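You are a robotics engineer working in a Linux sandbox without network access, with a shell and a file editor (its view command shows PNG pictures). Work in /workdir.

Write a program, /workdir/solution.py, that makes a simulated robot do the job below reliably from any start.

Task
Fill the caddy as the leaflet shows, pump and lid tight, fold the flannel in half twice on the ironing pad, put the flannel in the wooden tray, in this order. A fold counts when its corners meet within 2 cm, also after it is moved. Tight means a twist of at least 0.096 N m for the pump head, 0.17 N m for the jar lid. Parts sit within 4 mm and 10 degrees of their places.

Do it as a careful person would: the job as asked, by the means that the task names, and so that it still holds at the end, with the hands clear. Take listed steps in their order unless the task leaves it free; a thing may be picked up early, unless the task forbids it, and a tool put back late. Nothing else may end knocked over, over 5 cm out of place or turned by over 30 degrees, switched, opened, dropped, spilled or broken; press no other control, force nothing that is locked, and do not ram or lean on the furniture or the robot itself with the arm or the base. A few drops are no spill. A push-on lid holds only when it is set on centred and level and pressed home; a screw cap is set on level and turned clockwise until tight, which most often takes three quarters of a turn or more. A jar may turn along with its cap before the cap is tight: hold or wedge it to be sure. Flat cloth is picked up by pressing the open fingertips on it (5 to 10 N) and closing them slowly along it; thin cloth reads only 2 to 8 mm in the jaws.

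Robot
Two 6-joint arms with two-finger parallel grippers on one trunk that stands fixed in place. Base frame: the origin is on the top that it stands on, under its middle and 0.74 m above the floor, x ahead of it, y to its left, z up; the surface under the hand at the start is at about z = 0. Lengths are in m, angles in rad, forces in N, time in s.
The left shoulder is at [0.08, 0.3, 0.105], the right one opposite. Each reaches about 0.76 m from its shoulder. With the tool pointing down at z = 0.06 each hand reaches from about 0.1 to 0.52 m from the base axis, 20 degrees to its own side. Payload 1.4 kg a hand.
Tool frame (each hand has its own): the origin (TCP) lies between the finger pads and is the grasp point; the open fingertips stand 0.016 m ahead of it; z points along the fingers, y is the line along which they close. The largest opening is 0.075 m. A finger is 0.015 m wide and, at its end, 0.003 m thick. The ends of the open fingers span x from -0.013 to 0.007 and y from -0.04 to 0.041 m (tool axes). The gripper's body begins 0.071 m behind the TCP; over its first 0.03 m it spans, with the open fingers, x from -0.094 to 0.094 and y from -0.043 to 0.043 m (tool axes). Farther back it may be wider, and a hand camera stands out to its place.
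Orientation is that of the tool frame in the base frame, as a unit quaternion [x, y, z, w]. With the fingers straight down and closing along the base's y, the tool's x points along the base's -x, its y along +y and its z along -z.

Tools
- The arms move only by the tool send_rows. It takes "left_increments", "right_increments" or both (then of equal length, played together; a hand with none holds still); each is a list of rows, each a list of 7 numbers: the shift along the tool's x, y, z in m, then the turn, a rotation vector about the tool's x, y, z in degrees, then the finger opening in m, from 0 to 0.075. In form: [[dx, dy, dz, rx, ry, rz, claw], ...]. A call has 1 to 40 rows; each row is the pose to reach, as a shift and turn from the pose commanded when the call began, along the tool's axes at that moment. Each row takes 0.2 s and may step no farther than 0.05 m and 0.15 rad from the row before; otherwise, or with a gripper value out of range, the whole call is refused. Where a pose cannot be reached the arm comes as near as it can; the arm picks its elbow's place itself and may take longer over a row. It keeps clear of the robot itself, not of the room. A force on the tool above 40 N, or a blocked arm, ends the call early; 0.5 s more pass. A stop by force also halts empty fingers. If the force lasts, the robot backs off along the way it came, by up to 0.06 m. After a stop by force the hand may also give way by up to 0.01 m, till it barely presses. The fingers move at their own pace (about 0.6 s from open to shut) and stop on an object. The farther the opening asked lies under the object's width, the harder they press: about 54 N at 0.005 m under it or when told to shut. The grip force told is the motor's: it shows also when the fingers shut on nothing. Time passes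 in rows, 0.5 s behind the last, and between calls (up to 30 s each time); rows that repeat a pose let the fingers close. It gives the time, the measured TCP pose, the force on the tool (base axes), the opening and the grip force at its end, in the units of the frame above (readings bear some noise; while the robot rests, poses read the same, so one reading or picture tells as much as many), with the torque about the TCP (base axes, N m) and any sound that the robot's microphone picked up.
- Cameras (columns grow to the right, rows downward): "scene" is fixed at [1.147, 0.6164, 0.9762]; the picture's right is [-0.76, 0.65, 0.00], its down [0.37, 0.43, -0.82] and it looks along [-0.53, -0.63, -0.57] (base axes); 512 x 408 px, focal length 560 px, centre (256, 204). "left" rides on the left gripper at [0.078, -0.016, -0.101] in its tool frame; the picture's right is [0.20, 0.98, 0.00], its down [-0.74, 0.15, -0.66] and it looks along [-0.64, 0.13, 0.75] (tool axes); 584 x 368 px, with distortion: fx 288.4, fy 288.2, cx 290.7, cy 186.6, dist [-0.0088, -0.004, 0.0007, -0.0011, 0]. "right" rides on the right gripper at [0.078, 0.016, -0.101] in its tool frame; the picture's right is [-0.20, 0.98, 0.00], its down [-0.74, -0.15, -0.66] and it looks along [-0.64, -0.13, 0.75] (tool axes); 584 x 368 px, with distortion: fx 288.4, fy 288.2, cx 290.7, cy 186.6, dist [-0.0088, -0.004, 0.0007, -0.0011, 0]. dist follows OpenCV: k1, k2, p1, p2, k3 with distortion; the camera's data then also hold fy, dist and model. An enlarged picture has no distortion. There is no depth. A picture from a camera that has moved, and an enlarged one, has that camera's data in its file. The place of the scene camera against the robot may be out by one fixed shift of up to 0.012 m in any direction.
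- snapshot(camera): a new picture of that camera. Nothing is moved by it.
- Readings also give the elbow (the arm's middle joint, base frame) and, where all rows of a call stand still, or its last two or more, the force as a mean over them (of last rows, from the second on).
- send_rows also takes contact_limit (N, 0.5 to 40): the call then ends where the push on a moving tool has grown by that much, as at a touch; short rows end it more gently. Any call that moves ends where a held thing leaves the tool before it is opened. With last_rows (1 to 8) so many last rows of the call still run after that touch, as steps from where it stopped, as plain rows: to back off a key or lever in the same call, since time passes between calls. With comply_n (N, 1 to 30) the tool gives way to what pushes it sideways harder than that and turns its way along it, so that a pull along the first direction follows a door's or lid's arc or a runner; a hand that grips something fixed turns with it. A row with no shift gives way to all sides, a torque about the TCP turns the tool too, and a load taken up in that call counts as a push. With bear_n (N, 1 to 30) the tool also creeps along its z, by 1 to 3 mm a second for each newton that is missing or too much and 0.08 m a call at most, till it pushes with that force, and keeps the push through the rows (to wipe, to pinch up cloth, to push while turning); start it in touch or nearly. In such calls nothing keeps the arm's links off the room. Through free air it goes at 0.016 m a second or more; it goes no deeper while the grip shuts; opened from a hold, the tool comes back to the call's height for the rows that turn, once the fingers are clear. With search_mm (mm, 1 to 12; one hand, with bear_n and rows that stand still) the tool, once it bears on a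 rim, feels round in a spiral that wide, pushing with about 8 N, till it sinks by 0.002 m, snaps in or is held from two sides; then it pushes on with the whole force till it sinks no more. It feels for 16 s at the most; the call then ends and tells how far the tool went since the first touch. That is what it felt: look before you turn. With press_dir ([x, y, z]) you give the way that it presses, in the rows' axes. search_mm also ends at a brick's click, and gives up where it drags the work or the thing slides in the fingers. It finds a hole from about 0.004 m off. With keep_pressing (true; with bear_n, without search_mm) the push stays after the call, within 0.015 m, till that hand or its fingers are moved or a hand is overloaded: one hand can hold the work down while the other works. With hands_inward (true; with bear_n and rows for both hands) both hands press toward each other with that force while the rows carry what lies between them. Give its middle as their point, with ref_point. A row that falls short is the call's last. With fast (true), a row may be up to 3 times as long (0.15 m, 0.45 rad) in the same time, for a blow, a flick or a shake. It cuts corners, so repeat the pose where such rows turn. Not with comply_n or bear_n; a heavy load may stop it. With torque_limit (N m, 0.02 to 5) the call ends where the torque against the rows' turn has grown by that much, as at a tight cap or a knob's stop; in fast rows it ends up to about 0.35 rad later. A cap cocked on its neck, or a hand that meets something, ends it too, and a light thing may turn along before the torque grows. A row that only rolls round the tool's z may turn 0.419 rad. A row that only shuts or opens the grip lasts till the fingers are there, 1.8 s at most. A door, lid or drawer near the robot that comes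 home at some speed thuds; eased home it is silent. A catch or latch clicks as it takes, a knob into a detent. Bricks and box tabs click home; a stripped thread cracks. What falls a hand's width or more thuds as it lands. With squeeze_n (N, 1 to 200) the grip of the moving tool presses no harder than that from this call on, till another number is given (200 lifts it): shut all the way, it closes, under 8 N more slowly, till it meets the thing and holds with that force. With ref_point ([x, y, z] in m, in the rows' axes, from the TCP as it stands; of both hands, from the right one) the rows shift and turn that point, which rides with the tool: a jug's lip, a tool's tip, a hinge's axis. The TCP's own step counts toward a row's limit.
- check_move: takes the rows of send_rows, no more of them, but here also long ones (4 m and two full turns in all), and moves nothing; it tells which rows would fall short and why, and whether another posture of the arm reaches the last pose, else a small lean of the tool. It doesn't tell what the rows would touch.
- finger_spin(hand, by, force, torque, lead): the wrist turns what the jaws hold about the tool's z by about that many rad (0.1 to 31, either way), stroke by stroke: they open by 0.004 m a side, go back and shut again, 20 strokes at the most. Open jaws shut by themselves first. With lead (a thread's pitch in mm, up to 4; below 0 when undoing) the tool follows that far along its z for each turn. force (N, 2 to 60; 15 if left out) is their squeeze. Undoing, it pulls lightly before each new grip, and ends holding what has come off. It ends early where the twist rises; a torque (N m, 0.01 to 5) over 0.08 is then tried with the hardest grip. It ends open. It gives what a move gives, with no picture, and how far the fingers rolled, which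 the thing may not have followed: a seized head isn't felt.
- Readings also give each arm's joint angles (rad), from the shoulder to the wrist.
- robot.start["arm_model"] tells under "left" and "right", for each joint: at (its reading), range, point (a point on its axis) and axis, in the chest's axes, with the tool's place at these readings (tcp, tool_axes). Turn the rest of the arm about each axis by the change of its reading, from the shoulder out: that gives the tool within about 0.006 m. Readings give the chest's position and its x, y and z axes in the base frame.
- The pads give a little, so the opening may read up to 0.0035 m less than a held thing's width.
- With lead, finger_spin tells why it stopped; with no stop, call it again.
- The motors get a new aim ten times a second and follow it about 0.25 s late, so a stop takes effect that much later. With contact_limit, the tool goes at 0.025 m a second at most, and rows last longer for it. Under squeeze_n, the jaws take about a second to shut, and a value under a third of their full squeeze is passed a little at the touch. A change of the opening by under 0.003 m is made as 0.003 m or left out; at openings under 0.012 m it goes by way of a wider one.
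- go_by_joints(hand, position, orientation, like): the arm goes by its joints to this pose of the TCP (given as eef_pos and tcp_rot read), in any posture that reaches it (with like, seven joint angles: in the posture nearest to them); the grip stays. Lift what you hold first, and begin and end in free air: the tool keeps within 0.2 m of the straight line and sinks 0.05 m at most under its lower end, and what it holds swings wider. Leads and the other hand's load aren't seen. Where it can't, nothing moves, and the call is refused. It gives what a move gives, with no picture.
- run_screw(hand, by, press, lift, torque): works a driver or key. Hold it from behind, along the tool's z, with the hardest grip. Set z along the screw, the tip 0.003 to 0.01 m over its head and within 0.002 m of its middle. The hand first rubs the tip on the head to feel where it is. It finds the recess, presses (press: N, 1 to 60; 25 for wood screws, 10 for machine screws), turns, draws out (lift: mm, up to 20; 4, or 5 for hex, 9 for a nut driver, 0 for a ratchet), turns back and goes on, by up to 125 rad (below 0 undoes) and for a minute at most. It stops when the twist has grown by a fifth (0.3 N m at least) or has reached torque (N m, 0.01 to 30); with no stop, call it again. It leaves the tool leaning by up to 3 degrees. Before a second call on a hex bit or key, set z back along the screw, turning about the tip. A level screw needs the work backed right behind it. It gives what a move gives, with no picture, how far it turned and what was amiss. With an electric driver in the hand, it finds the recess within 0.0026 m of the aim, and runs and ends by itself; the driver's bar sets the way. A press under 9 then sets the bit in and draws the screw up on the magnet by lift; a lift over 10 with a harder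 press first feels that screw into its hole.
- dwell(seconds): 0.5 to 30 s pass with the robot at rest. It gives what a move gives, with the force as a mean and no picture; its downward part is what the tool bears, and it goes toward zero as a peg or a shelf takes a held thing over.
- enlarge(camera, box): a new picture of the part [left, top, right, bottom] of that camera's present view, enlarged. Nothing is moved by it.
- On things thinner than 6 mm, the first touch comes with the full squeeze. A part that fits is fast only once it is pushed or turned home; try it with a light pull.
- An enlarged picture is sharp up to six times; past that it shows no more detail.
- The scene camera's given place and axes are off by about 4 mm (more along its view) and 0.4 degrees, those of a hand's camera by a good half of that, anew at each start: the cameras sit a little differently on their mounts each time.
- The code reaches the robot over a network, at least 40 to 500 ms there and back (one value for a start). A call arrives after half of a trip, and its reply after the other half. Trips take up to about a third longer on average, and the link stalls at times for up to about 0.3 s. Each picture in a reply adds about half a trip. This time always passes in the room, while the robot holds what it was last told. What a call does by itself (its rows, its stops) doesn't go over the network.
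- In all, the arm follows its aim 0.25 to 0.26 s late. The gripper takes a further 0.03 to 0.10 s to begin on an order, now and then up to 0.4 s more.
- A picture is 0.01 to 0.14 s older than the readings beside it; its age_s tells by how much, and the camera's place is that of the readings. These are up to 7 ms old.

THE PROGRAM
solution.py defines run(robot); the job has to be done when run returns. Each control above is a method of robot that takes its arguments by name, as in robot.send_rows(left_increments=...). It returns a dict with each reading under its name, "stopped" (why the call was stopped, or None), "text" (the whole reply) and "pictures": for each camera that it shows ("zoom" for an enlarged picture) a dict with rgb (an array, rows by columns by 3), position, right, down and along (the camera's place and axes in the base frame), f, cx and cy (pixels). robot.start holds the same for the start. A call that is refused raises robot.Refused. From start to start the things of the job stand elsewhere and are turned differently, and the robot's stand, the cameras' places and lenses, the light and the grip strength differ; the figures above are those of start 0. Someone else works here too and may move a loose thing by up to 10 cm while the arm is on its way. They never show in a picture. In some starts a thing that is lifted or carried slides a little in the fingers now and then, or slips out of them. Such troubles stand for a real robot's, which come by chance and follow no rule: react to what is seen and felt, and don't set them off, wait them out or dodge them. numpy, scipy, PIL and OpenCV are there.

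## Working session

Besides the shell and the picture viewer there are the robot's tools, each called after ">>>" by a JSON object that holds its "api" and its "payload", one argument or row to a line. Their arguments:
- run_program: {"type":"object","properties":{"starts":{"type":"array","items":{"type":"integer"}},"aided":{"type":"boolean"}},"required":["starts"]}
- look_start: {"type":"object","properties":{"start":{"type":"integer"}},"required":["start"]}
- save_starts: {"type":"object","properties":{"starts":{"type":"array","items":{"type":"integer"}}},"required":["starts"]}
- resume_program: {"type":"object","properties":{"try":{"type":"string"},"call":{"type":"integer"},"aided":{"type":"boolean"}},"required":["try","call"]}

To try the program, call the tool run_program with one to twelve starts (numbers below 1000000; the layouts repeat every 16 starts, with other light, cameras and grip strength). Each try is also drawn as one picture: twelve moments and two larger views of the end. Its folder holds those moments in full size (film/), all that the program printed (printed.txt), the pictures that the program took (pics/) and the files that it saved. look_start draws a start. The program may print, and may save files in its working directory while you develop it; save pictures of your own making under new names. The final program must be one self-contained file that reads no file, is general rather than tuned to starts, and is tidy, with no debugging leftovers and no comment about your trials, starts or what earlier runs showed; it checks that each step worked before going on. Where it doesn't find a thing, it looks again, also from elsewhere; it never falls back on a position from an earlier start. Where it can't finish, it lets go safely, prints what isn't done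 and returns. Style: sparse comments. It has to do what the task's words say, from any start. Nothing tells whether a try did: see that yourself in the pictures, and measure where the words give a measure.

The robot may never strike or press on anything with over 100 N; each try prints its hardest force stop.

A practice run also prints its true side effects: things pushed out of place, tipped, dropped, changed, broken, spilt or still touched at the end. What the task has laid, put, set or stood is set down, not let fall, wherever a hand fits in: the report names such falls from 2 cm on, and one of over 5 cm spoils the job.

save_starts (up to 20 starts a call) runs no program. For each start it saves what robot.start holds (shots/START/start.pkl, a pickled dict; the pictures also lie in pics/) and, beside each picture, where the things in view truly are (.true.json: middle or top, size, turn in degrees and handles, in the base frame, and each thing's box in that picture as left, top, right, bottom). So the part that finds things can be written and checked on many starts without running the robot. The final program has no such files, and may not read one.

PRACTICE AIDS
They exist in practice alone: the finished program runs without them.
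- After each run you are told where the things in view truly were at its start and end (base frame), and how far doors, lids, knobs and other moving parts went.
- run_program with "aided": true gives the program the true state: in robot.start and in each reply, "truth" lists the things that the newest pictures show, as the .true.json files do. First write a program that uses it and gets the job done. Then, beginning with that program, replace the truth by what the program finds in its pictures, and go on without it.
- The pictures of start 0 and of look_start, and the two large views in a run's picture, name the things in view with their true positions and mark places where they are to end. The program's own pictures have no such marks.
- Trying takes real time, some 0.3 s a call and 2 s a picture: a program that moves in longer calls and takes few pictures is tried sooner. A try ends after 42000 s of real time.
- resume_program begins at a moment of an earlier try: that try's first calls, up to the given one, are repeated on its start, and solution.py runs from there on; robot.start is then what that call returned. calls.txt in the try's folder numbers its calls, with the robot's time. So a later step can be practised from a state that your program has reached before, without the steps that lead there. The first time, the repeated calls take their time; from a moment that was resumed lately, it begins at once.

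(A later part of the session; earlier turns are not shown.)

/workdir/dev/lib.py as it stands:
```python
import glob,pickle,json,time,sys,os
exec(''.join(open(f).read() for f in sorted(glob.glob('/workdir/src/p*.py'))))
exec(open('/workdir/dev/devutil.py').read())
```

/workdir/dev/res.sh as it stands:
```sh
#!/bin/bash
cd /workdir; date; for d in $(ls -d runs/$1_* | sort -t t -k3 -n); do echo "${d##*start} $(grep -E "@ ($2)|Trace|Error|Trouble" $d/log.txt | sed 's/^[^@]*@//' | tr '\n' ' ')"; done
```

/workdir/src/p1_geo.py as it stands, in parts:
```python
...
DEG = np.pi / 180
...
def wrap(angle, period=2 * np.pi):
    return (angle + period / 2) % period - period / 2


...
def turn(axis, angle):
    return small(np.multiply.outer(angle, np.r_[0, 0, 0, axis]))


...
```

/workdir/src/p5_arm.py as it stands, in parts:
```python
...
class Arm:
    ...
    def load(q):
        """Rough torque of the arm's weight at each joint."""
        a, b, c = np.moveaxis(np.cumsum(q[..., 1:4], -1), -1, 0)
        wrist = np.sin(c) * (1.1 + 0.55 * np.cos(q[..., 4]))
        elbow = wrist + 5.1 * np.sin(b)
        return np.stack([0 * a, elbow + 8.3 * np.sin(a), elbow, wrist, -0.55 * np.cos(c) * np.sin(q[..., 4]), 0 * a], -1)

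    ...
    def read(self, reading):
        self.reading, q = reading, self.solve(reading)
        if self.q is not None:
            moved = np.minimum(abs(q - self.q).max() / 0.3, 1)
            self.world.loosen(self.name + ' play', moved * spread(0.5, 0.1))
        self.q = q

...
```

>>> {"api": "run_program", "payload": {
  "starts": [80,81,82,83,84,85,86,87,88,91,93,94],
  "aided": true
}}

```text
start 80: the program ran to its end; ended at 227 s after 145 calls; force stops 0; side effects: none; picture: runs/041_start80/film.png
truly, at the start (base frame, m): dispenser bottle middle [0.331, -0.718, 0.049], turned 115.0 degrees; hand cream jar middle [0.336, -0.536, 0.021], turned 95.0 degrees; tealight holder middle [0.423, -0.653, 0.017], turned 89.0 degrees; red tealight middle [0.422, -0.572, 0.008], turned 62.0 degrees; amber glass shade middle [0.423, -0.491, 0.028], turned 89.0 degrees; soap dish middle [0.496, -0.669, 0.008], turned -173.0 degrees; slatted soap rest middle [0.335, -0.472, 0.008], turned 90.0 degrees; honey soap middle [0.495, -0.511, 0.011], turned 171.0 degrees; pump head middle [0.351, -0.62, 0.051], turned 95.0 degrees; jar lid middle [0.415, -0.771, 0.007], turned 91.0 degrees; flannel middle [0.324, -0.249, 0.025], its own corners [[0.48, -0.384, 0.026], [0.459, -0.103, 0.027], [0.176, -0.119, 0.025], [0.197, -0.4, 0.025]], 100% lying open; ironing pad top [0.325, -0.25, 0.022], turned 92.0 degrees; wooden tray top [0.231, 0.061, 0.005], turned 82.0 degrees; bamboo caddy middle [0.23, -0.615, 0.009], turned 90.0 degrees; caddy leaflet middle [0.059, -0.654, 0.133], turned 90.0 degrees; pump block middle [0.344, -0.621, 0.027], turned 95.0 degrees
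truly, at the end (base frame, m): dispenser bottle middle [0.331, -0.718, 0.049], turned 115.0 degrees; hand cream jar middle [0.336, -0.536, 0.021], turned 95.0 degrees; tealight holder middle [0.423, -0.653, 0.017], turned 89.0 degrees; red tealight middle [0.422, -0.572, 0.008], turned 62.0 degrees; amber glass shade middle [0.423, -0.491, 0.028], turned 89.0 degrees; soap dish middle [0.496, -0.669, 0.008], turned -173.0 degrees; slatted soap rest middle [0.335, -0.472, 0.008], turned 90.0 degrees; honey soap middle [0.495, -0.511, 0.011], turned 171.0 degrees; pump head middle [0.351, -0.62, 0.051], turned 95.0 degrees; jar lid middle [0.415, -0.771, 0.007], turned 91.0 degrees; flannel middle [0.316, -0.202, 0.036], its own corners [[0.257, -0.126, 0.037], [0.292, -0.164, 0.03], [0.25, -0.163, 0.025], [0.247, -0.146, 0.06]], 29% lying open; ironing pad top [0.325, -0.251, 0.022], turned 92.0 degrees; wooden tray top [0.231, 0.061, 0.005], turned 82.0 degrees; wooden tray middle [0.231, 0.061, 0.015], turned 82.0 degrees; caddy leaflet middle [0.059, -0.654, 0.133], turned 90.0 degrees; bamboo caddy middle [0.23, -0.615, 0.009], turned 90.0 degrees

start 81: the program ran to its end; ended at 247 s after 144 calls; force stops 1, the hardest at 40 N; side effects: none; picture: runs/041_start81/film.png
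truly, at the start (base frame, m): dispenser bottle middle [0.283, -0.778, 0.049], turned 113.0 degrees; hand cream jar middle [0.275, -0.604, 0.021], turned 82.0 degrees; tealight holder middle [0.37, -0.695, 0.017], turned 90.0 degrees; red tealight middle [0.434, -0.636, 0.008], turned 73.0 degrees; amber glass shade middle [0.367, -0.556, 0.028], turned 75.0 degrees; soap dish middle [0.455, -0.785, 0.008], turned 179.0 degrees; slatted soap rest middle [0.285, -0.522, 0.008], turned 90.0 degrees; honey soap middle [0.448, -0.557, 0.011], turned -158.0 degrees; pump head middle [0.301, -0.697, 0.051], turned 98.0 degrees; jar lid middle [0.382, -0.774, 0.007], turned 91.0 degrees; flannel middle [0.297, -0.3, 0.025], its own corners [[0.462, -0.425, 0.026], [0.424, -0.146, 0.027], [0.142, -0.18, 0.025], [0.181, -0.459, 0.025]], 100% lying open; ironing pad top [0.299, -0.301, 0.022], turned 95.0 degrees; wooden tray top [0.23, 0.028, 0.005], turned 89.0 degrees; bamboo caddy middle [0.18, -0.665, 0.009], turned 90.0 degrees; caddy leaflet middle [-0.06, -0.607, 0.133], turned 81.0 degrees; pump block middle [0.295, -0.698, 0.027], turned 98.0 degrees
truly, at the end (base frame, m): dispenser bottle middle [0.283, -0.778, 0.049], turned 113.0 degrees; hand cream jar middle [0.275, -0.604, 0.021], turned 82.0 degrees; tealight holder middle [0.37, -0.695, 0.017], turned 90.0 degrees; red tealight middle [0.434, -0.636, 0.008], turned 73.0 degrees; amber glass shade middle [0.367, -0.556, 0.028], turned 75.0 degrees; soap dish middle [0.455, -0.785, 0.008], turned 179.0 degrees; slatted soap rest middle [0.285, -0.522, 0.008], turned 90.0 degrees; honey soap middle [0.448, -0.557, 0.011], turned -158.0 degrees; pump head middle [0.301, -0.697, 0.051], turned 98.0 degrees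; jar lid middle [0.382, -0.774, 0.007], turned 91.0 degrees; flannel middle [0.312, -0.267, 0.036], its own corners [[0.243, -0.212, 0.036], [0.24, -0.218, 0.031], [0.236, -0.203, 0.025], [0.244, -0.233, 0.047]], 30% lying open; ironing pad top [0.301, -0.317, 0.022], turned 96.0 degrees; wooden tray top [0.23, 0.028, 0.005], turned 89.0 degrees; wooden tray middle [0.23, 0.028, 0.015], turned 89.0 degrees; ironing pad middle [0.301, -0.317, 0.011], turned 96.0 degrees; caddy leaflet middle [-0.06, -0.607, 0.133], turned 81.0 degrees

start 82: the program ran to its end; ended at 202 s after 128 calls; force stops 0; side effects: none; picture: runs/041_start82/film.png
truly, at the start (base frame, m): dispenser bottle middle [0.325, -0.729, 0.049], turned 102.0 degrees; hand cream jar middle [0.349, -0.558, 0.021], turned 85.0 degrees; tealight holder middle [0.42, -0.645, 0.017], turned 90.0 degrees; red tealight middle [0.42, -0.585, 0.008], turned 90.0 degrees; amber glass shade middle [0.433, -0.519, 0.028], turned 72.0 degrees; soap dish middle [0.504, -0.678, 0.008], turned 171.0 degrees; slatted soap rest middle [0.344, -0.487, 0.008], turned 85.0 degrees; honey soap middle [0.51, -0.549, 0.011], turned -178.0 degrees; pump head middle [0.345, -0.637, 0.051], turned 105.0 degrees; jar lid middle [0.416, -0.758, 0.007], turned 69.0 degrees; flannel middle [0.319, -0.263, 0.025], its own corners [[0.473, -0.4, 0.026], [0.458, -0.119, 0.027], [0.174, -0.13, 0.025], [0.19, -0.411, 0.025]], 100% lying open; ironing pad top [0.321, -0.264, 0.022], turned 91.0 degrees; wooden tray top [0.23, 0.053, 0.005], turned 79.0 degrees; bamboo caddy middle [0.23, -0.615, 0.009], turned 90.0 degrees; pump block middle [0.339, -0.638, 0.027], turned 105.0 degrees; caddy leaflet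 middle [-0.012, -0.643, 0.133], turned 91.0 degrees
truly, at the end (base frame, m): dispenser bottle middle [0.325, -0.729, 0.049], turned 102.0 degrees; hand cream jar middle [0.349, -0.558, 0.021], turned 85.0 degrees; tealight holder middle [0.42, -0.645, 0.017], turned 90.0 degrees; red tealight middle [0.42, -0.585, 0.008], turned 90.0 degrees; amber glass shade middle [0.433, -0.519, 0.028], turned 72.0 degrees; soap dish middle [0.504, -0.678, 0.008], turned 171.0 degrees; slatted soap rest middle [0.344, -0.487, 0.008], turned 85.0 degrees; honey soap middle [0.51, -0.549, 0.011], turned -178.0 degrees; pump head middle [0.345, -0.637, 0.051], turned 105.0 degrees; jar lid middle [0.416, -0.758, 0.007], turned 69.0 degrees; flannel middle [0.302, -0.246, 0.039], its own corners [[0.248, -0.179, 0.039], [0.249, -0.169, 0.037], [0.289, -0.144, 0.025], [0.232, -0.23, 0.035]], 30% lying open; wooden tray top [0.23, 0.053, 0.005], turned 79.0 degrees; wooden tray middle [0.23, 0.053, 0.015], turned 79.0 degrees; bamboo caddy middle [0.23, -0.615, 0.009], turned 90.0 degrees; caddy leaflet middle [-0.012, -0.643, 0.133], turned 91.0 degrees; ironing pad middle [0.316, -0.275, 0.011], turned 91.0 degrees

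start 83: the program ran to its end; ended at 183 s after 112 calls; force stops 0; side effects: none; picture: runs/041_start83/film.png
truly, at the start (base frame, m): dispenser bottle middle [0.351, -0.719, 0.049], turned 86.0 degrees; hand cream jar middle [0.326, -0.539, 0.021], turned 94.0 degrees; tealight holder middle [0.42, -0.645, 0.017], turned 90.0 degrees; red tealight middle [0.42, -0.585, 0.008], turned 90.0 degrees; amber glass shade middle [0.429, -0.517, 0.028], turned 86.0 degrees; soap dish middle [0.497, -0.669, 0.008], turned 178.0 degrees; slatted soap rest middle [0.345, -0.467, 0.008], turned 88.0 degrees; honey soap middle [0.505, -0.552, 0.011], turned 168.0 degrees; pump head middle [0.342, -0.618, 0.051], turned 81.0 degrees; jar lid middle [0.448, -0.753, 0.007], turned 89.0 degrees; flannel middle [0.293, -0.262, 0.025], its own corners [[0.444, -0.402, 0.026], [0.434, -0.121, 0.027], [0.15, -0.127, 0.025], [0.16, -0.408, 0.025]], 100% lying open; ironing pad top [0.294, -0.263, 0.022], turned 90.0 degrees; wooden tray top [0.255, 0.064, 0.005], turned 81.0 degrees; bamboo caddy middle [0.23, -0.615, 0.009], turned 90.0 degrees; pump block middle [0.336, -0.617, 0.027], turned 81.0 degrees; caddy leaflet middle [-0.015, -0.64, 0.133], turned 81.0 degrees
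truly, at the end (base frame, m): dispenser bottle middle [0.351, -0.719, 0.049], turned 86.0 degrees; hand cream jar middle [0.326, -0.539, 0.021], turned 94.0 degrees; tealight holder middle [0.42, -0.645, 0.017], turned 90.0 degrees; red tealight middle [0.42, -0.585, 0.008], turned 90.0 degrees; amber glass shade middle [0.429, -0.517, 0.028], turned 86.0 degrees; soap dish middle [0.497, -0.669, 0.008], turned 178.0 degrees; slatted soap rest middle [0.345, -0.467, 0.008], turned 88.0 degrees; honey soap middle [0.505, -0.552, 0.011], turned 168.0 degrees; pump head middle [0.342, -0.618, 0.051], turned 81.0 degrees; jar lid middle [0.448, -0.753, 0.007], turned 89.0 degrees; flannel middle [0.288, -0.208, 0.034], its own corners [[0.221, -0.142, 0.045], [0.218, -0.149, 0.04], [0.217, -0.147, 0.025], [0.224, -0.156, 0.051]], 28% lying open; ironing pad top [0.294, -0.263, 0.022], turned 90.0 degrees; wooden tray top [0.255, 0.064, 0.005], turned 81.0 degrees; caddy leaflet middle [-0.015, -0.64, 0.133], turned 81.0 degrees; bamboo caddy middle [0.23, -0.615, 0.009], turned 90.0 degrees; wooden tray middle [0.255, 0.064, 0.015], turned 81.0 degrees
e Trouble(reason)
<run_path>.Trouble: the right hand was stopped on its way: out of reach

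start 84: the program ran to its end; ended at 190 s after 113 calls; force stops 0; side effects: none; picture: runs/041_start84/film.png
truly, at the start (base frame, m): dispenser bottle middle [0.33, -0.739, 0.049], turned 98.0 degrees; hand cream jar middle [0.321, -0.55, 0.021], turned 84.0 degrees; tealight holder middle [0.414, -0.646, 0.017], turned 94.0 degrees; red tealight middle [0.411, -0.562, 0.008], turned 96.0 degrees; amber glass shade middle [0.42, -0.48, 0.028], turned 79.0 degrees; soap dish middle [0.501, -0.695, 0.008], turned 161.0 degrees; slatted soap rest middle [0.335, -0.472, 0.008], turned 90.0 degrees; honey soap middle [0.505, -0.492, 0.011], turned -162.0 degrees; pump head middle [0.339, -0.631, 0.051], turned 87.0 degrees; jar lid middle [0.413, -0.769, 0.007], turned 82.0 degrees; flannel middle [0.31, -0.254, 0.025], its own corners [[0.457, -0.399, 0.026], [0.455, -0.118, 0.027], [0.172, -0.114, 0.025], [0.173, -0.396, 0.025]], 100% lying open; ironing pad top [0.311, -0.255, 0.022], turned 88.0 degrees; wooden tray top [0.363, 0.072, 0.005], turned 78.0 degrees; bamboo caddy middle [0.23, -0.615, 0.009], turned 90.0 degrees; caddy leaflet middle [0.022, -0.671, 0.133], turned 99.0 degrees; pump block middle [0.333, -0.63, 0.027], turned 87.0 degrees
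truly, at the end (base frame, m): dispenser bottle middle [0.33, -0.739, 0.049], turned 98.0 degrees; hand cream jar middle [0.321, -0.55, 0.021], turned 84.0 degrees; tealight holder middle [0.414, -0.646, 0.017], turned 94.0 degrees; red tealight middle [0.411, -0.562, 0.008], turned 96.0 degrees; amber glass shade middle [0.42, -0.48, 0.028], turned 79.0 degrees; soap dish middle [0.501, -0.695, 0.008], turned 161.0 degrees; slatted soap rest middle [0.335, -0.472, 0.008], turned 90.0 degrees; honey soap middle [0.505, -0.492, 0.011], turned -162.0 degrees; pump head middle [0.339, -0.631, 0.051], turned 87.0 degrees; jar lid middle [0.413, -0.769, 0.007], turned 82.0 degrees; flannel middle [0.292, -0.192, 0.034], its own corners [[0.229, -0.121, 0.044], [0.229, -0.125, 0.037], [0.225, -0.126, 0.025], [0.234, -0.134, 0.051]], 28% lying open; ironing pad top [0.311, -0.255, 0.022], turned 88.0 degrees; wooden tray top [0.363, 0.072, 0.005], turned 78.0 degrees; bamboo caddy middle [0.23, -0.615, 0.009], turned 90.0 degrees; caddy leaflet middle [0.022, -0.671, 0.133], turned 99.0 degrees; wooden tray middle [0.363, 0.072, 0.015], turned 78.0 degrees
e Trouble(reason)
<run_path>.Trouble: the right hand was stopped on its way: out of reach

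start 85: the program ran to its end; ended at 146 s after 98 calls; force stops 0; side effects: none; picture: runs/041_start85/film.png
truly, at the start (base frame, m): dispenser bottle middle [0.344, -0.704, 0.049], turned 110.0 degrees; hand cream jar middle [0.33, -0.542, 0.021], turned 86.0 degrees; tealight holder middle [0.422, -0.648, 0.017], turned 89.0 degrees; red tealight middle [0.437, -0.567, 0.008], turned 52.0 degrees; amber glass shade middle [0.429, -0.47, 0.028], turned 73.0 degrees; soap dish middle [0.502, -0.695, 0.008], turned -170.0 degrees; slatted soap rest middle [0.338, -0.457, 0.008], turned 84.0 degrees; honey soap middle [0.513, -0.497, 0.011], turned 167.0 degrees; pump head middle [0.348, -0.619, 0.051], turned 93.0 degrees; jar lid middle [0.423, -0.746, 0.007], turned 97.0 degrees; flannel middle [0.309, -0.246, 0.025], its own corners [[0.465, -0.381, 0.026], [0.446, -0.101, 0.027], [0.162, -0.115, 0.025], [0.181, -0.396, 0.025]], 100% lying open; ironing pad top [0.31, -0.247, 0.022], turned 91.0 degrees; bamboo caddy middle [0.23, -0.615, 0.009], turned 90.0 degrees; pump block middle [0.342, -0.619, 0.027], turned 93.0 degrees; caddy leaflet middle [0.002, -0.656, 0.133], turned 100.0 degrees; wooden tray middle [0.295, 0.084, 0.015], turned 77.0 degrees
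truly, at the end (base frame, m): dispenser bottle middle [0.344, -0.704, 0.049], turned 110.0 degrees; hand cream jar middle [0.33, -0.542, 0.021], turned 86.0 degrees; tealight holder middle [0.422, -0.648, 0.017], turned 89.0 degrees; red tealight middle [0.437, -0.567, 0.008], turned 52.0 degrees; amber glass shade middle [0.429, -0.47, 0.028], turned 73.0 degrees; soap dish middle [0.502, -0.695, 0.008], turned -170.0 degrees; slatted soap rest middle [0.338, -0.457, 0.008], turned 84.0 degrees; honey soap middle [0.513, -0.497, 0.011], turned 167.0 degrees; pump head middle [0.348, -0.619, 0.051], turned 93.0 degrees; jar lid middle [0.423, -0.746, 0.007], turned 97.0 degrees; flannel middle [0.327, -0.211, 0.043], its own corners [[0.321, -0.129, 0.025], [0.357, -0.149, 0.025], [0.365, -0.156, 0.025], [0.256, -0.146, 0.025]], 26% lying open; ironing pad top [0.31, -0.247, 0.022], turned 91.0 degrees; wooden tray middle [0.295, 0.084, 0.015], turned 77.0 degrees; caddy leaflet middle [0.002, -0.656, 0.133], turned 100.0 degrees; bamboo caddy middle [0.23, -0.615, 0.009], turned 90.0 degrees; pump block middle [0.342, -0.619, 0.027], turned 93.0 degrees

start 86: the program ran to its end; ended at 237 s after 148 calls; force stops 0; side effects: none; picture: runs/041_start86/film.png
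truly, at the start (base frame, m): dispenser bottle middle [0.325, -0.703, 0.049], turned 98.0 degrees; hand cream jar middle [0.335, -0.545, 0.021], turned 90.0 degrees; tealight holder middle [0.416, -0.648, 0.017], turned 94.0 degrees; red tealight middle [0.46, -0.57, 0.008], turned 87.0 degrees; amber glass shade middle [0.431, -0.503, 0.028], turned 94.0 degrees; soap dish middle [0.505, -0.705, 0.008], turned -176.0 degrees; slatted soap rest middle [0.351, -0.48, 0.008], turned 89.0 degrees; honey soap middle [0.505, -0.487, 0.011], turned -163.0 degrees; pump head middle [0.327, -0.621, 0.051], turned 89.0 degrees; jar lid middle [0.415, -0.758, 0.007], turned 102.0 degrees; flannel middle [0.305, -0.259, 0.025], its own corners [[0.457, -0.4, 0.026], [0.447, -0.119, 0.027], [0.163, -0.124, 0.025], [0.173, -0.405, 0.025]], 100% lying open; ironing pad top [0.307, -0.261, 0.022], turned 90.0 degrees; wooden tray top [0.304, 0.09, 0.005], turned 118.0 degrees; bamboo caddy middle [0.23, -0.615, 0.009], turned 90.0 degrees; pump block middle [0.321, -0.621, 0.027], turned 89.0 degrees; caddy leaflet middle [0.065, -0.688, 0.133], turned 89.0 degrees
truly, at the end (base frame, m): dispenser bottle middle [0.325, -0.703, 0.049], turned 98.0 degrees; hand cream jar middle [0.335, -0.545, 0.021], turned 90.0 degrees; tealight holder middle [0.416, -0.648, 0.017], turned 94.0 degrees; red tealight middle [0.46, -0.57, 0.008], turned 87.0 degrees; amber glass shade middle [0.431, -0.503, 0.028], turned 94.0 degrees; soap dish middle [0.505, -0.705, 0.008], turned -176.0 degrees; slatted soap rest middle [0.351, -0.48, 0.008], turned 89.0 degrees; honey soap middle [0.505, -0.487, 0.011], turned -163.0 degrees; pump head middle [0.327, -0.621, 0.051], turned 89.0 degrees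; jar lid middle [0.415, -0.758, 0.007], turned 102.0 degrees; flannel middle [0.289, -0.229, 0.043], its own corners [[0.254, -0.162, 0.025], [0.292, -0.155, 0.025], [0.331, -0.192, 0.025], [0.227, -0.167, 0.032]], 25% lying open; ironing pad top [0.304, -0.273, 0.022], turned 90.0 degrees; wooden tray top [0.304, 0.09, 0.005], turned 118.0 degrees; wooden tray middle [0.304, 0.09, 0.015], turned 118.0 degrees; bamboo caddy middle [0.23, -0.615, 0.009], turned 90.0 degrees; caddy leaflet middle [0.065, -0.688, 0.133], turned 89.0 degrees

start 87: the program ran to its end; ended at 274 s after 134 calls; force stops 0; side effects: none; picture: runs/041_start87/film.png
truly, at the start (base frame, m): dispenser bottle middle [0.333, -0.716, 0.049], turned 86.0 degrees; hand cream jar middle [0.352, -0.552, 0.021], turned 91.0 degrees; tealight holder middle [0.409, -0.647, 0.017], turned 85.0 degrees; red tealight middle [0.414, -0.581, 0.008], turned 95.0 degrees; amber glass shade middle [0.431, -0.51, 0.028], turned 100.0 degrees; soap dish middle [0.496, -0.726, 0.008], turned 179.0 degrees; slatted soap rest middle [0.351, -0.488, 0.008], turned 92.0 degrees; honey soap middle [0.514, -0.53, 0.011], turned 173.0 degrees; pump head middle [0.327, -0.627, 0.051], turned 90.0 degrees; jar lid middle [0.41, -0.717, 0.007], turned 90.0 degrees; flannel middle [0.294, -0.261, 0.025], its own corners [[0.449, -0.398, 0.026], [0.432, -0.117, 0.027], [0.149, -0.129, 0.025], [0.165, -0.41, 0.025]], 100% lying open; ironing pad top [0.295, -0.262, 0.022], turned 91.0 degrees; wooden tray top [0.348, 0.072, 0.005], turned 123.0 degrees; bamboo caddy middle [0.23, -0.615, 0.009], turned 90.0 degrees; pump block middle [0.321, -0.627, 0.027], turned 90.0 degrees; caddy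 leaflet middle [0.011, -0.652, 0.133], turned 90.0 degrees
truly, at the end (base frame, m): dispenser bottle middle [0.333, -0.716, 0.049], turned 86.0 degrees; hand cream jar middle [0.352, -0.552, 0.021], turned 91.0 degrees; tealight holder middle [0.409, -0.647, 0.017], turned 85.0 degrees; red tealight middle [0.414, -0.581, 0.008], turned 95.0 degrees; amber glass shade middle [0.431, -0.51, 0.028], turned 100.0 degrees; soap dish middle [0.496, -0.726, 0.008], turned 179.0 degrees; slatted soap rest middle [0.351, -0.488, 0.008], turned 92.0 degrees; honey soap middle [0.514, -0.53, 0.011], turned 173.0 degrees; pump head middle [0.327, -0.627, 0.051], turned 90.0 degrees; jar lid middle [0.41, -0.717, 0.007], turned 90.0 degrees; flannel middle [0.334, -0.237, 0.043], its own corners [[0.281, -0.168, 0.025], [0.298, -0.181, 0.025], [0.348, -0.194, 0.025], [0.274, -0.172, 0.026]], 23% lying open; ironing pad top [0.294, -0.276, 0.022], turned 91.0 degrees; wooden tray top [0.348, 0.072, 0.005], turned 123.0 degrees; wooden tray middle [0.348, 0.072, 0.015], turned 123.0 degrees; caddy leaflet middle [0.011, -0.652, 0.133], turned 90.0 degrees; bamboo caddy middle [0.23, -0.615, 0.009], turned 90.0 degrees
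ame, self.halted))
<run_path>.Trouble: the left hand was stopped on its way: out of reach

start 88: the program ran to its end; ended at 145 s after 113 calls; force stops 0; side effects: none; picture: runs/041_start88/film.png
truly, at the start (base frame, m): dispenser bottle middle [0.334, -0.735, 0.049], turned 72.0 degrees; hand cream jar middle [0.324, -0.549, 0.021], turned 89.0 degrees; tealight holder middle [0.42, -0.645, 0.017], turned 90.0 degrees; red tealight middle [0.389, -0.557, 0.008], turned 92.0 degrees; amber glass shade middle [0.503, -0.478, 0.028], turned 102.0 degrees; soap dish middle [0.5, -0.672, 0.008], turned -174.0 degrees; slatted soap rest middle [0.368, -0.467, 0.008], turned 83.0 degrees; honey soap middle [0.499, -0.572, 0.011], turned 177.0 degrees; pump head middle [0.338, -0.639, 0.051], turned 97.0 degrees; jar lid middle [0.447, -0.761, 0.007], turned 76.0 degrees; flannel middle [0.331, -0.259, 0.025], its own corners [[0.482, -0.399, 0.026], [0.472, -0.118, 0.027], [0.188, -0.123, 0.025], [0.198, -0.405, 0.025]], 100% lying open; ironing pad top [0.332, -0.26, 0.022], turned 90.0 degrees; wooden tray top [0.367, 0.056, 0.005], turned 73.0 degrees; bamboo caddy middle [0.23, -0.615, 0.009], turned 90.0 degrees; caddy leaflet middle [0.011, -0.67, 0.133], turned 95.0 degrees; pump block middle [0.332, -0.639, 0.027], turned 97.0 degrees
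truly, at the end (base frame, m): dispenser bottle middle [0.334, -0.735, 0.049], turned 72.0 degrees; hand cream jar middle [0.324, -0.549, 0.021], turned 89.0 degrees; tealight holder middle [0.42, -0.645, 0.017], turned 90.0 degrees; red tealight middle [0.389, -0.557, 0.008], turned 92.0 degrees; amber glass shade middle [0.503, -0.478, 0.028], turned 102.0 degrees; soap dish middle [0.5, -0.672, 0.008], turned -174.0 degrees; slatted soap rest middle [0.368, -0.467, 0.008], turned 83.0 degrees; honey soap middle [0.499, -0.572, 0.011], turned 177.0 degrees; pump head middle [0.338, -0.639, 0.051], turned 97.0 degrees; jar lid middle [0.447, -0.761, 0.007], turned 76.0 degrees; flannel middle [0.299, -0.201, 0.036], its own corners [[0.241, -0.131, 0.044], [0.24, -0.131, 0.038], [0.227, -0.132, 0.025], [0.244, -0.143, 0.052]], 29% lying open; ironing pad top [0.332, -0.26, 0.022], turned 90.0 degrees; wooden tray top [0.367, 0.056, 0.005], turned 73.0 degrees; bamboo caddy middle [0.23, -0.615, 0.009], turned 90.0 degrees; caddy leaflet middle [0.011, -0.67, 0.133], turned 95.0 degrees; pump block middle [0.332, -0.639, 0.027], turned 97.0 degrees
e Trouble(reason)
<run_path>.Trouble: the right hand was stopped on its way: out of reach

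start 91: the program ran to its end; ended at 197 s after 111 calls; force stops 0; side effects: none; picture: runs/041_start91/film.png
truly, at the start (base frame, m): dispenser bottle middle [0.325, -0.72, 0.049], turned 103.0 degrees; hand cream jar middle [0.332, -0.559, 0.021], turned 92.0 degrees; tealight holder middle [0.42, -0.645, 0.017], turned 90.0 degrees; red tealight middle [0.42, -0.585, 0.008], turned 90.0 degrees; amber glass shade middle [0.428, -0.519, 0.028], turned 86.0 degrees; soap dish middle [0.499, -0.674, 0.008], turned 168.0 degrees; slatted soap rest middle [0.342, -0.484, 0.008], turned 73.0 degrees; honey soap middle [0.509, -0.532, 0.011], turned 176.0 degrees; pump head middle [0.33, -0.64, 0.051], turned 94.0 degrees; jar lid middle [0.413, -0.727, 0.007], turned 91.0 degrees; flannel middle [0.331, -0.239, 0.025], its own corners [[0.479, -0.384, 0.026], [0.476, -0.102, 0.027], [0.192, -0.101, 0.025], [0.195, -0.382, 0.025]], 100% lying open; ironing pad top [0.332, -0.241, 0.022], turned 88.0 degrees; wooden tray top [0.266, 0.085, 0.005], turned 79.0 degrees; bamboo caddy middle [0.23, -0.615, 0.009], turned 90.0 degrees; caddy leaflet middle [0.048, -0.641, 0.133], turned 92.0 degrees; pump block middle [0.324, -0.641, 0.027], turned 94.0 degrees
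truly, at the end (base frame, m): dispenser bottle middle [0.325, -0.72, 0.049], turned 103.0 degrees; hand cream jar middle [0.332, -0.559, 0.021], turned 92.0 degrees; tealight holder middle [0.42, -0.645, 0.017], turned 90.0 degrees; red tealight middle [0.42, -0.585, 0.008], turned 90.0 degrees; amber glass shade middle [0.428, -0.519, 0.028], turned 86.0 degrees; soap dish middle [0.499, -0.674, 0.008], turned 168.0 degrees; slatted soap rest middle [0.342, -0.484, 0.008], turned 73.0 degrees; honey soap middle [0.509, -0.532, 0.011], turned 176.0 degrees; pump head middle [0.33, -0.64, 0.051], turned 94.0 degrees; jar lid middle [0.413, -0.727, 0.007], turned 91.0 degrees; flannel middle [0.32, -0.184, 0.038], its own corners [[0.25, -0.115, 0.025], [0.275, -0.12, 0.025], [0.296, -0.129, 0.025], [0.251, -0.132, 0.046]], 28% lying open; ironing pad top [0.332, -0.241, 0.022], turned 88.0 degrees; wooden tray top [0.266, 0.085, 0.005], turned 79.0 degrees; wooden tray middle [0.266, 0.085, 0.015], turned 79.0 degrees; caddy leaflet middle [0.048, -0.641, 0.133], turned 92.0 degrees; bamboo caddy middle [0.23, -0.615, 0.009], turned 90.0 degrees

start 93: the program ran to its end; ended at 153 s after 113 calls; force stops 0; side effects: none; picture: runs/041_start93/film.png
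truly, at the start (base frame, m): dispenser bottle middle [0.327, -0.731, 0.049], turned 75.0 degrees; hand cream jar middle [0.342, -0.544, 0.021], turned 77.0 degrees; tealight holder middle [0.42, -0.644, 0.017], turned 90.0 degrees; red tealight middle [0.459, -0.579, 0.008], turned 81.0 degrees; amber glass shade middle [0.416, -0.506, 0.028], turned 93.0 degrees; soap dish middle [0.513, -0.672, 0.008], turned 180.0 degrees; slatted soap rest middle [0.335, -0.472, 0.008], turned 90.0 degrees; honey soap middle [0.494, -0.478, 0.011], turned 160.0 degrees; pump head middle [0.348, -0.644, 0.051], turned 77.0 degrees; jar lid middle [0.429, -0.731, 0.007], turned 112.0 degrees; flannel middle [0.327, -0.246, 0.025], its own corners [[0.476, -0.388, 0.026], [0.469, -0.107, 0.027], [0.186, -0.109, 0.025], [0.193, -0.39, 0.025]], 100% lying open; ironing pad top [0.328, -0.247, 0.022], turned 89.0 degrees; wooden tray top [0.328, 0.091, 0.005], turned 60.0 degrees; bamboo caddy middle [0.23, -0.615, 0.009], turned 90.0 degrees; caddy leaflet middle [0.05, -0.693, 0.133], turned 94.0 degrees; pump block middle [0.342, -0.643, 0.027], turned 77.0 degrees
truly, at the end (base frame, m): dispenser bottle middle [0.327, -0.731, 0.049], turned 75.0 degrees; hand cream jar middle [0.342, -0.544, 0.021], turned 77.0 degrees; tealight holder middle [0.42, -0.644, 0.017], turned 90.0 degrees; red tealight middle [0.459, -0.579, 0.008], turned 81.0 degrees; amber glass shade middle [0.416, -0.506, 0.028], turned 93.0 degrees; soap dish middle [0.513, -0.672, 0.008], turned 180.0 degrees; slatted soap rest middle [0.335, -0.472, 0.008], turned 90.0 degrees; honey soap middle [0.494, -0.478, 0.011], turned 160.0 degrees; pump head middle [0.348, -0.644, 0.051], turned 77.0 degrees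; jar lid middle [0.429, -0.731, 0.007], turned 112.0 degrees; flannel middle [0.294, -0.191, 0.034], its own corners [[0.223, -0.128, 0.041], [0.231, -0.123, 0.04], [0.229, -0.125, 0.025], [0.232, -0.138, 0.048]], 27% lying open; ironing pad top [0.328, -0.247, 0.022], turned 89.0 degrees; wooden tray top [0.328, 0.091, 0.005], turned 60.0 degrees; bamboo caddy middle [0.23, -0.615, 0.009], turned 90.0 degrees; wooden tray middle [0.328, 0.091, 0.015], turned 60.0 degrees; caddy leaflet middle [0.05, -0.693, 0.133], turned 94.0 degrees
e Trouble(reason)
<run_path>.Trouble: the right hand was stopped on its way: out of reach

start 94: the program ran to its end; ended at 179 s after 113 calls; force stops 0; side effects: none; picture: runs/041_start94/film.png
truly, at the start (base frame, m): dispenser bottle middle [0.34, -0.752, 0.049], turned 106.0 degrees; hand cream jar middle [0.338, -0.577, 0.021], turned 111.0 degrees; tealight holder middle [0.423, -0.645, 0.017], turned 91.0 degrees; red tealight middle [0.419, -0.579, 0.008], turned 81.0 degrees; amber glass shade middle [0.466, -0.486, 0.028], turned 71.0 degrees; soap dish middle [0.498, -0.698, 0.008], turned 174.0 degrees; slatted soap rest middle [0.347, -0.487, 0.008], turned 115.0 degrees; honey soap middle [0.495, -0.581, 0.011], turned -172.0 degrees; pump head middle [0.347, -0.679, 0.051], turned 88.0 degrees; jar lid middle [0.422, -0.748, 0.007], turned 93.0 degrees; flannel middle [0.329, -0.242, 0.025], its own corners [[0.487, -0.376, 0.026], [0.465, -0.096, 0.027], [0.181, -0.113, 0.025], [0.203, -0.394, 0.025]], 100% lying open; ironing pad top [0.331, -0.243, 0.022], turned 92.0 degrees; wooden tray top [0.28, 0.1, 0.005], turned 70.0 degrees; bamboo caddy middle [0.23, -0.615, 0.009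], turned 90.0 degrees; pump block middle [0.34, -0.679, 0.027], turned 88.0 degrees; caddy leaflet middle [-0.006, -0.641, 0.133], turned 83.0 degrees
truly, at the end (base frame, m): dispenser bottle middle [0.34, -0.752, 0.049], turned 106.0 degrees; hand cream jar middle [0.338, -0.577, 0.021], turned 111.0 degrees; tealight holder middle [0.423, -0.645, 0.017], turned 91.0 degrees; red tealight middle [0.419, -0.579, 0.008], turned 81.0 degrees; amber glass shade middle [0.466, -0.486, 0.028], turned 71.0 degrees; soap dish middle [0.498, -0.698, 0.008], turned 174.0 degrees; slatted soap rest middle [0.347, -0.487, 0.008], turned 115.0 degrees; honey soap middle [0.495, -0.581, 0.011], turned -172.0 degrees; pump head middle [0.347, -0.679, 0.051], turned 88.0 degrees; jar lid middle [0.422, -0.748, 0.007], turned 93.0 degrees; flannel middle [0.315, -0.194, 0.042], its own corners [[0.252, -0.13, 0.027], [0.296, -0.133, 0.026], [0.304, -0.129, 0.025], [0.247, -0.148, 0.031]], 24% lying open; ironing pad top [0.331, -0.244, 0.022], turned 92.0 degrees; wooden tray top [0.28, 0.1, 0.005], turned 70.0 degrees; wooden tray middle [0.28, 0.1, 0.015], turned 70.0 degrees; bamboo caddy middle [0.23, -0.615, 0.009], turned 90.0 degrees; caddy leaflet middle [-0.006, -0.641, 0.133], turned 83.0 degrees
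```

```bash
cd /workdir; dev/res.sh 041 'F1|SEC|!!' | cut -c1-200; grep -h '@ TRY' runs/041_*/log.txt | sed 's/^[^@]*@ TRY//' | sort
```

```text
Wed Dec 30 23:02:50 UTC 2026
80  F1 [[2,-13],[-8,2]]  SEC [[-4,-3],[3,-3],[1,-2],[0,7]] **11** 
81  F1 [[-2,-9],[-1,3]]  SEC [[3,0],[2,0],[-1,-7],[-3,7]] **15** 
82  F1 [[5,-12],[-10,1]]  SEC [[-4,-5],[6,-5],[-3,0],[1,11]] **17** 
83  F1 [[7,-12],[-5,3]]  SEC [[-3,-2],[-2,0],[1,-6],[4,8]] **14**  !! the right hand was stopped on its way: out of reach  !! the right hand was stopped on its way: out of reach  !! the right hand was
84  F1 [[7,-14],[-7,-1]]  SEC [[-4,0],[0,-1],[0,-5],[5,7]] **14**  !! the right hand was stopped on its way: out of reach  !! the right hand was stopped on its way: out of reach  !! the right hand was
85  F1 [[3,-10],[-8,4]]  SEC [[0,1],[6,0],[-1,-7],[-5,6]] **14** 
86  F1 [[8,-11],[-12,6]]  SEC [[-5,-1],[4,0],[-3,-4],[4,6]] **12** 
87  F1 [[6,-9],[-8,6]]  SEC [[-3,0],[2,-1],[-2,-8],[3,8]] **17**  !! the left hand was stopped on its way: stopped in row 16 (left hand): the arm was blocked; the commanded pose is now the measured on
88  F1 [[6,-16],[-15,-3]]  SEC [[-11,-2],[2,-3],[3,-3],[6,8]] **20**  !! the right hand was stopped on its way: out of reach  !! the right hand was stopped on its way: out of reach  !! the right hand 
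91  F1 [[10,-14],[1,1]]  SEC [[3,-3],[0,-5],[-8,0],[4,9]] **14** 
93  F1 [[9,-11],[-2,2]]  SEC [[0,-4],[2,-6],[-6,0],[3,9]] **15**  !! the right hand was stopped on its way: out of reach  !! the right hand was stopped on its way: out of reach  !! the right hand was 
94  F1 [[-2,-11],[-11,8]]  SEC [[0,0],[7,2],[-2,-7],[-5,5]] **13** 
 B l18 n37 w15.3 [[4,6],[1,-7],[0,-5],[-5,6]] **24**
 B l18 n38 w15.2 [[3,12],[-3,-6],[0,-3],[-1,-3]] **18**
 B l18 n40 w12.8 [[5,3],[-1,-6],[-8,-10],[4,13]] **48**
 C l25 n34 w11.9 [[1,-5],[-1,0],[-1,1],[1,3]] **26**
 C l25 n38 w11.8 [[4,1],[-3,-5],[-1,0],[-1,3]] **18**
 D l14 n22 w12.1 [[0,26],[1,-6],[0,-11],[-1,-9]] **33**
 D l14 n27 w13.9 [[3,4],[-1,-3],[1,-1],[-3,0]] **16**
 D l14 n29 w10.9 [[-11,4],[-1,-1],[5,4],[6,-6]] **38**
 D l14 n32 w13.9 [[-4,7],[-2,1],[5,-5],[1,-3]] **24**
 D l16 n23 w10.7 [[1,5],[8,-18],[-6,8],[-4,5]] **30**
 D l18 n30 w12.4 [[4,-10],[-7,7],[-2,6],[4,-2]] **21**
 E l22 n38 w13.1 [[19,7],[8,7],[-2,0],[-24,-15]] **45**
 E l22 n43 w10.9 [[-8,8],[30,23],[-9,-14],[-13,-18]] **52**
 E l22 n45 w9.7 [[-3,-20],[-3,-4],[4,12],[2,12]] **29**
 E l22 n46 w13.6 [[3,-4],[6,2],[0,-2],[-9,4]] **33**
 F l45 n25 w7.4 [[-8,-10],[3,7],[2,4],[2,-1]] **14**
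 F l45 n25 w7.8 [[-4,16],[7,-6],[-1,-5],[-2,-5]] **30**
 F l45 n26 w4.0 [[-16,-2],[1,-2],[6,-1],[9,5]] **31**
 F l45 n30 w5.5 [[30,-45],[-13,5],[-7,-1],[-11,40]] **103**
 G l25 n36 w14.3 [[24,33],[16,25],[8,-8],[-48,-50]] **109**
 G l25 n44 w12.7 [[26,-12],[15,-2],[-23,4],[-19,10]] **60**
 G l29 n28 w11.5 [[62,20],[3,3],[-16,-12],[-50,-11]] **107**
```

```bash
cd /workdir; python - <<'E'
exec(open('/workdir/dev/lib.py').read())
for r in('030','040'):
  for d in sorted(glob.glob('runs/%s_*'%r)):
    try:
        for f in sorted(glob.glob(d+'/shot*.pkl')):
            s=pickle.load(open(f,'rb'))
            if s['tag']=='to_tray': last=(f,s)
        f,s=last;assert f.startswith(d+'/');k=int(f[-7:-4]);T=pickle.load(open(d+'/ckpt%d.pkl'%k,'rb'))['S']['truth']
    except Exception as e: continue
    t=T['wooden tray'];yaw=wrap(np.radians(t['yaw']),np.pi/2);B=turn(Z,yaw)[:3,:3].T;c=B@(np.mean(T['flannel']['own_corners'],0)-t['centre']);m=B@(np.array(T['flannel']['centre'])-t['centre'])
    print(d[5:8],d[-2:],'tray %.0f'%(yaw/DEG),'corner',(c[:2]*1000).round(),'mid',(m[:2]*1000).round(),'ang %.0f'%(np.degrees(np.arctan2((c-m)[1],(c-m)[0]))-135),'d %.0f'%(norm((c-m)[:2])*1000),'top',T['flannel']['top_z'])
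E
grep -B3 'arm was blocked' runs/041_start87/log.txt | head -5 | cut -c1-250;  grep -m2 'out of reach' runs/041_start83/log.txt | cut -c1-420; grep -m1 -B2 -A1 'force' runs/041_start81/log.txt | cut -c1-260
```

```text
030 49 tray -1 corner [-57.  78.] mid [-7.  4.] ang -11 d 89 top 0.057
030 50 tray -11 corner [-69.  53.] mid [-13. -15.] ang -6 d 87 top 0.043
030 67 tray -9 corner [-73.  56.] mid [-19.  -5.] ang -4 d 81 top 0.059
030 68 tray -12 corner [-58.  76.] mid [-7.  4.] ang -10 d 89 top 0.046
030 70 tray 25 corner [-63.  78.] mid [-7.  8.] ang -6 d 90 top 0.042
030 73 tray 4 corner [-61.  18.] mid [ -7. -15.] ang 14 d 63 top 0.051
030 75 tray -11 corner [-73.  79.] mid [-15.  10.] ang -5 d 90 top 0.034
030 76 tray 29 corner [-76.  87.] mid [-11.  21.] ang -1 d 92 top 0.042
030 77 tray -30 corner [-65.  75.] mid [-5.  7.] ang -4 d 91 top 0.043
030 79 tray 21 corner [-72.  73.] mid [-18.   8.] ang -5 d 85 top 0.053
040 80 tray -8 corner [-64.  82.] mid [-23.   3.] ang -18 d 89 top 0.045
040 81 tray -1 corner [-65.  69.] mid [-17.  -2.] ang -11 d 86 top 0.05
040 82 tray -11 corner [-76.  71.] mid [-21.   9.] ang -3 d 83 top 0.047
040 83 tray -9 corner [-61.  75.] mid [-14.   2.] ang -13 d 87 top 0.054
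040 84 tray -12 corner [-76.  63.] mid [-21. -10.] ang -8 d 91 top 0.048
040 86 tray 28 corner [-70.  69.] mid [-16.  -0.] ang -8 d 88 top 0.046
040 87 tray 33 corner [-83.  72.] mid [-24.   1.] ang -5 d 92 top 0.042
040 88 tray -17 corner [-82.  79.] mid [-27.   9.] ang -7 d 90 top 0.044
040 89 tray 4 corner [-90.  80.] mid [-27.  11.] ang -3 d 93 top 0.035
040 90 tray 4 corner [-77.  74.] mid [-20.   3.] ang -6 d 91 top 0.045
040 91 tray -11 corner [-87.  82.] mid [-25.  13.] ang -3 d 93 top 0.04
[128 257]    send_rows 16 {} l p[ 335.6 -209.3   83.6] F[-1.5  2.4 -0.7] M[-0.01  0.01  0.02] w12.2 g33  
[129 263]    send_rows 3 {} l p[ 335.5 -208.9   82.5] F[-1.6  1.4  0.3] M[-0.04  0.01  0.03] w40.3 g0  
[130 266]    send_rows 8 {} l p[ 332.6 -181.   140.3] F[ 1.5 -3.   1.8] M[-0.03 -0.03  0.03] w40.3 g0  
[131 270]    send_rows 16 {} l p[510.4  33.3 107.3] F[-3.6  1.5 -3.1] M[0.03 0.08 0.01] w40.3 g0 stopped in row 16 (left hand): the arm was blocked; the commanded pose is now the measured one stops so far: 1 | stopped in row 16 (left hand): the arm w
[131 270] @ !! the left hand was stopped on its way: stopped in row 16 (left hand): the arm was blocked; the commanded pose is now the measured one
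[78 143]    send_rows 12 {} r p[ 140.5 -458.2  189.2] F[-0.4  0.5 -0.2] M[-0.01 -0.05  0.  ] w30.6 g0  right hand out of reach, approached as far as the arm can: row 11 (row 11: joint 4 at its end (1 is at the shoulder); short by 0.005 m and 0.035 rad)
[79 144]    send_rows 2 {} r p[ 140.3 -457.1  187.4] F[0.3 0.2 1. ] M[ 0.   -0.01 -0.06] w30.6 g0  right hand out of reach, approached as far as the arm can: row 1 (row 1: joint 4 at its end (1 is at the shoulder); short by 0.004 m and 0.035 rad)
[83 133]    send_rows 1 {} l p[ 254.5 -200.    63.9] F[ 0.2 -0.4  1.4] M[ 0.02  0.04 -0.02] w75.0 g0  
[84 135]    send_rows 5 {} l p[ 255.2 -198.1   56.8] F[ 0.6 -0.9  8.4] M[ 0.26 -0.01  0.02] w74.7 g0  
[85 136]    send_rows 13 {'squeeze_n': 40} l p[ 255.6 -201.9   54.3] F[ 0.7 -0.4  0.1] M[0.06 0.03 0.  ] w37.5 g1 stopped in row 6 (left hand): the force on the tool passed its limit at 40 N (the readings are from after the stop); the commanded pose is now the
[86 139]    send_rows 7 {'squeeze_n': 40} l p[ 255.4 -237.3   52.5] F[0.  2.5 8.6] M[-0.01 -0.03  0.04] w12.1 g32  stops so far: 1, the hardest at 40 N
```

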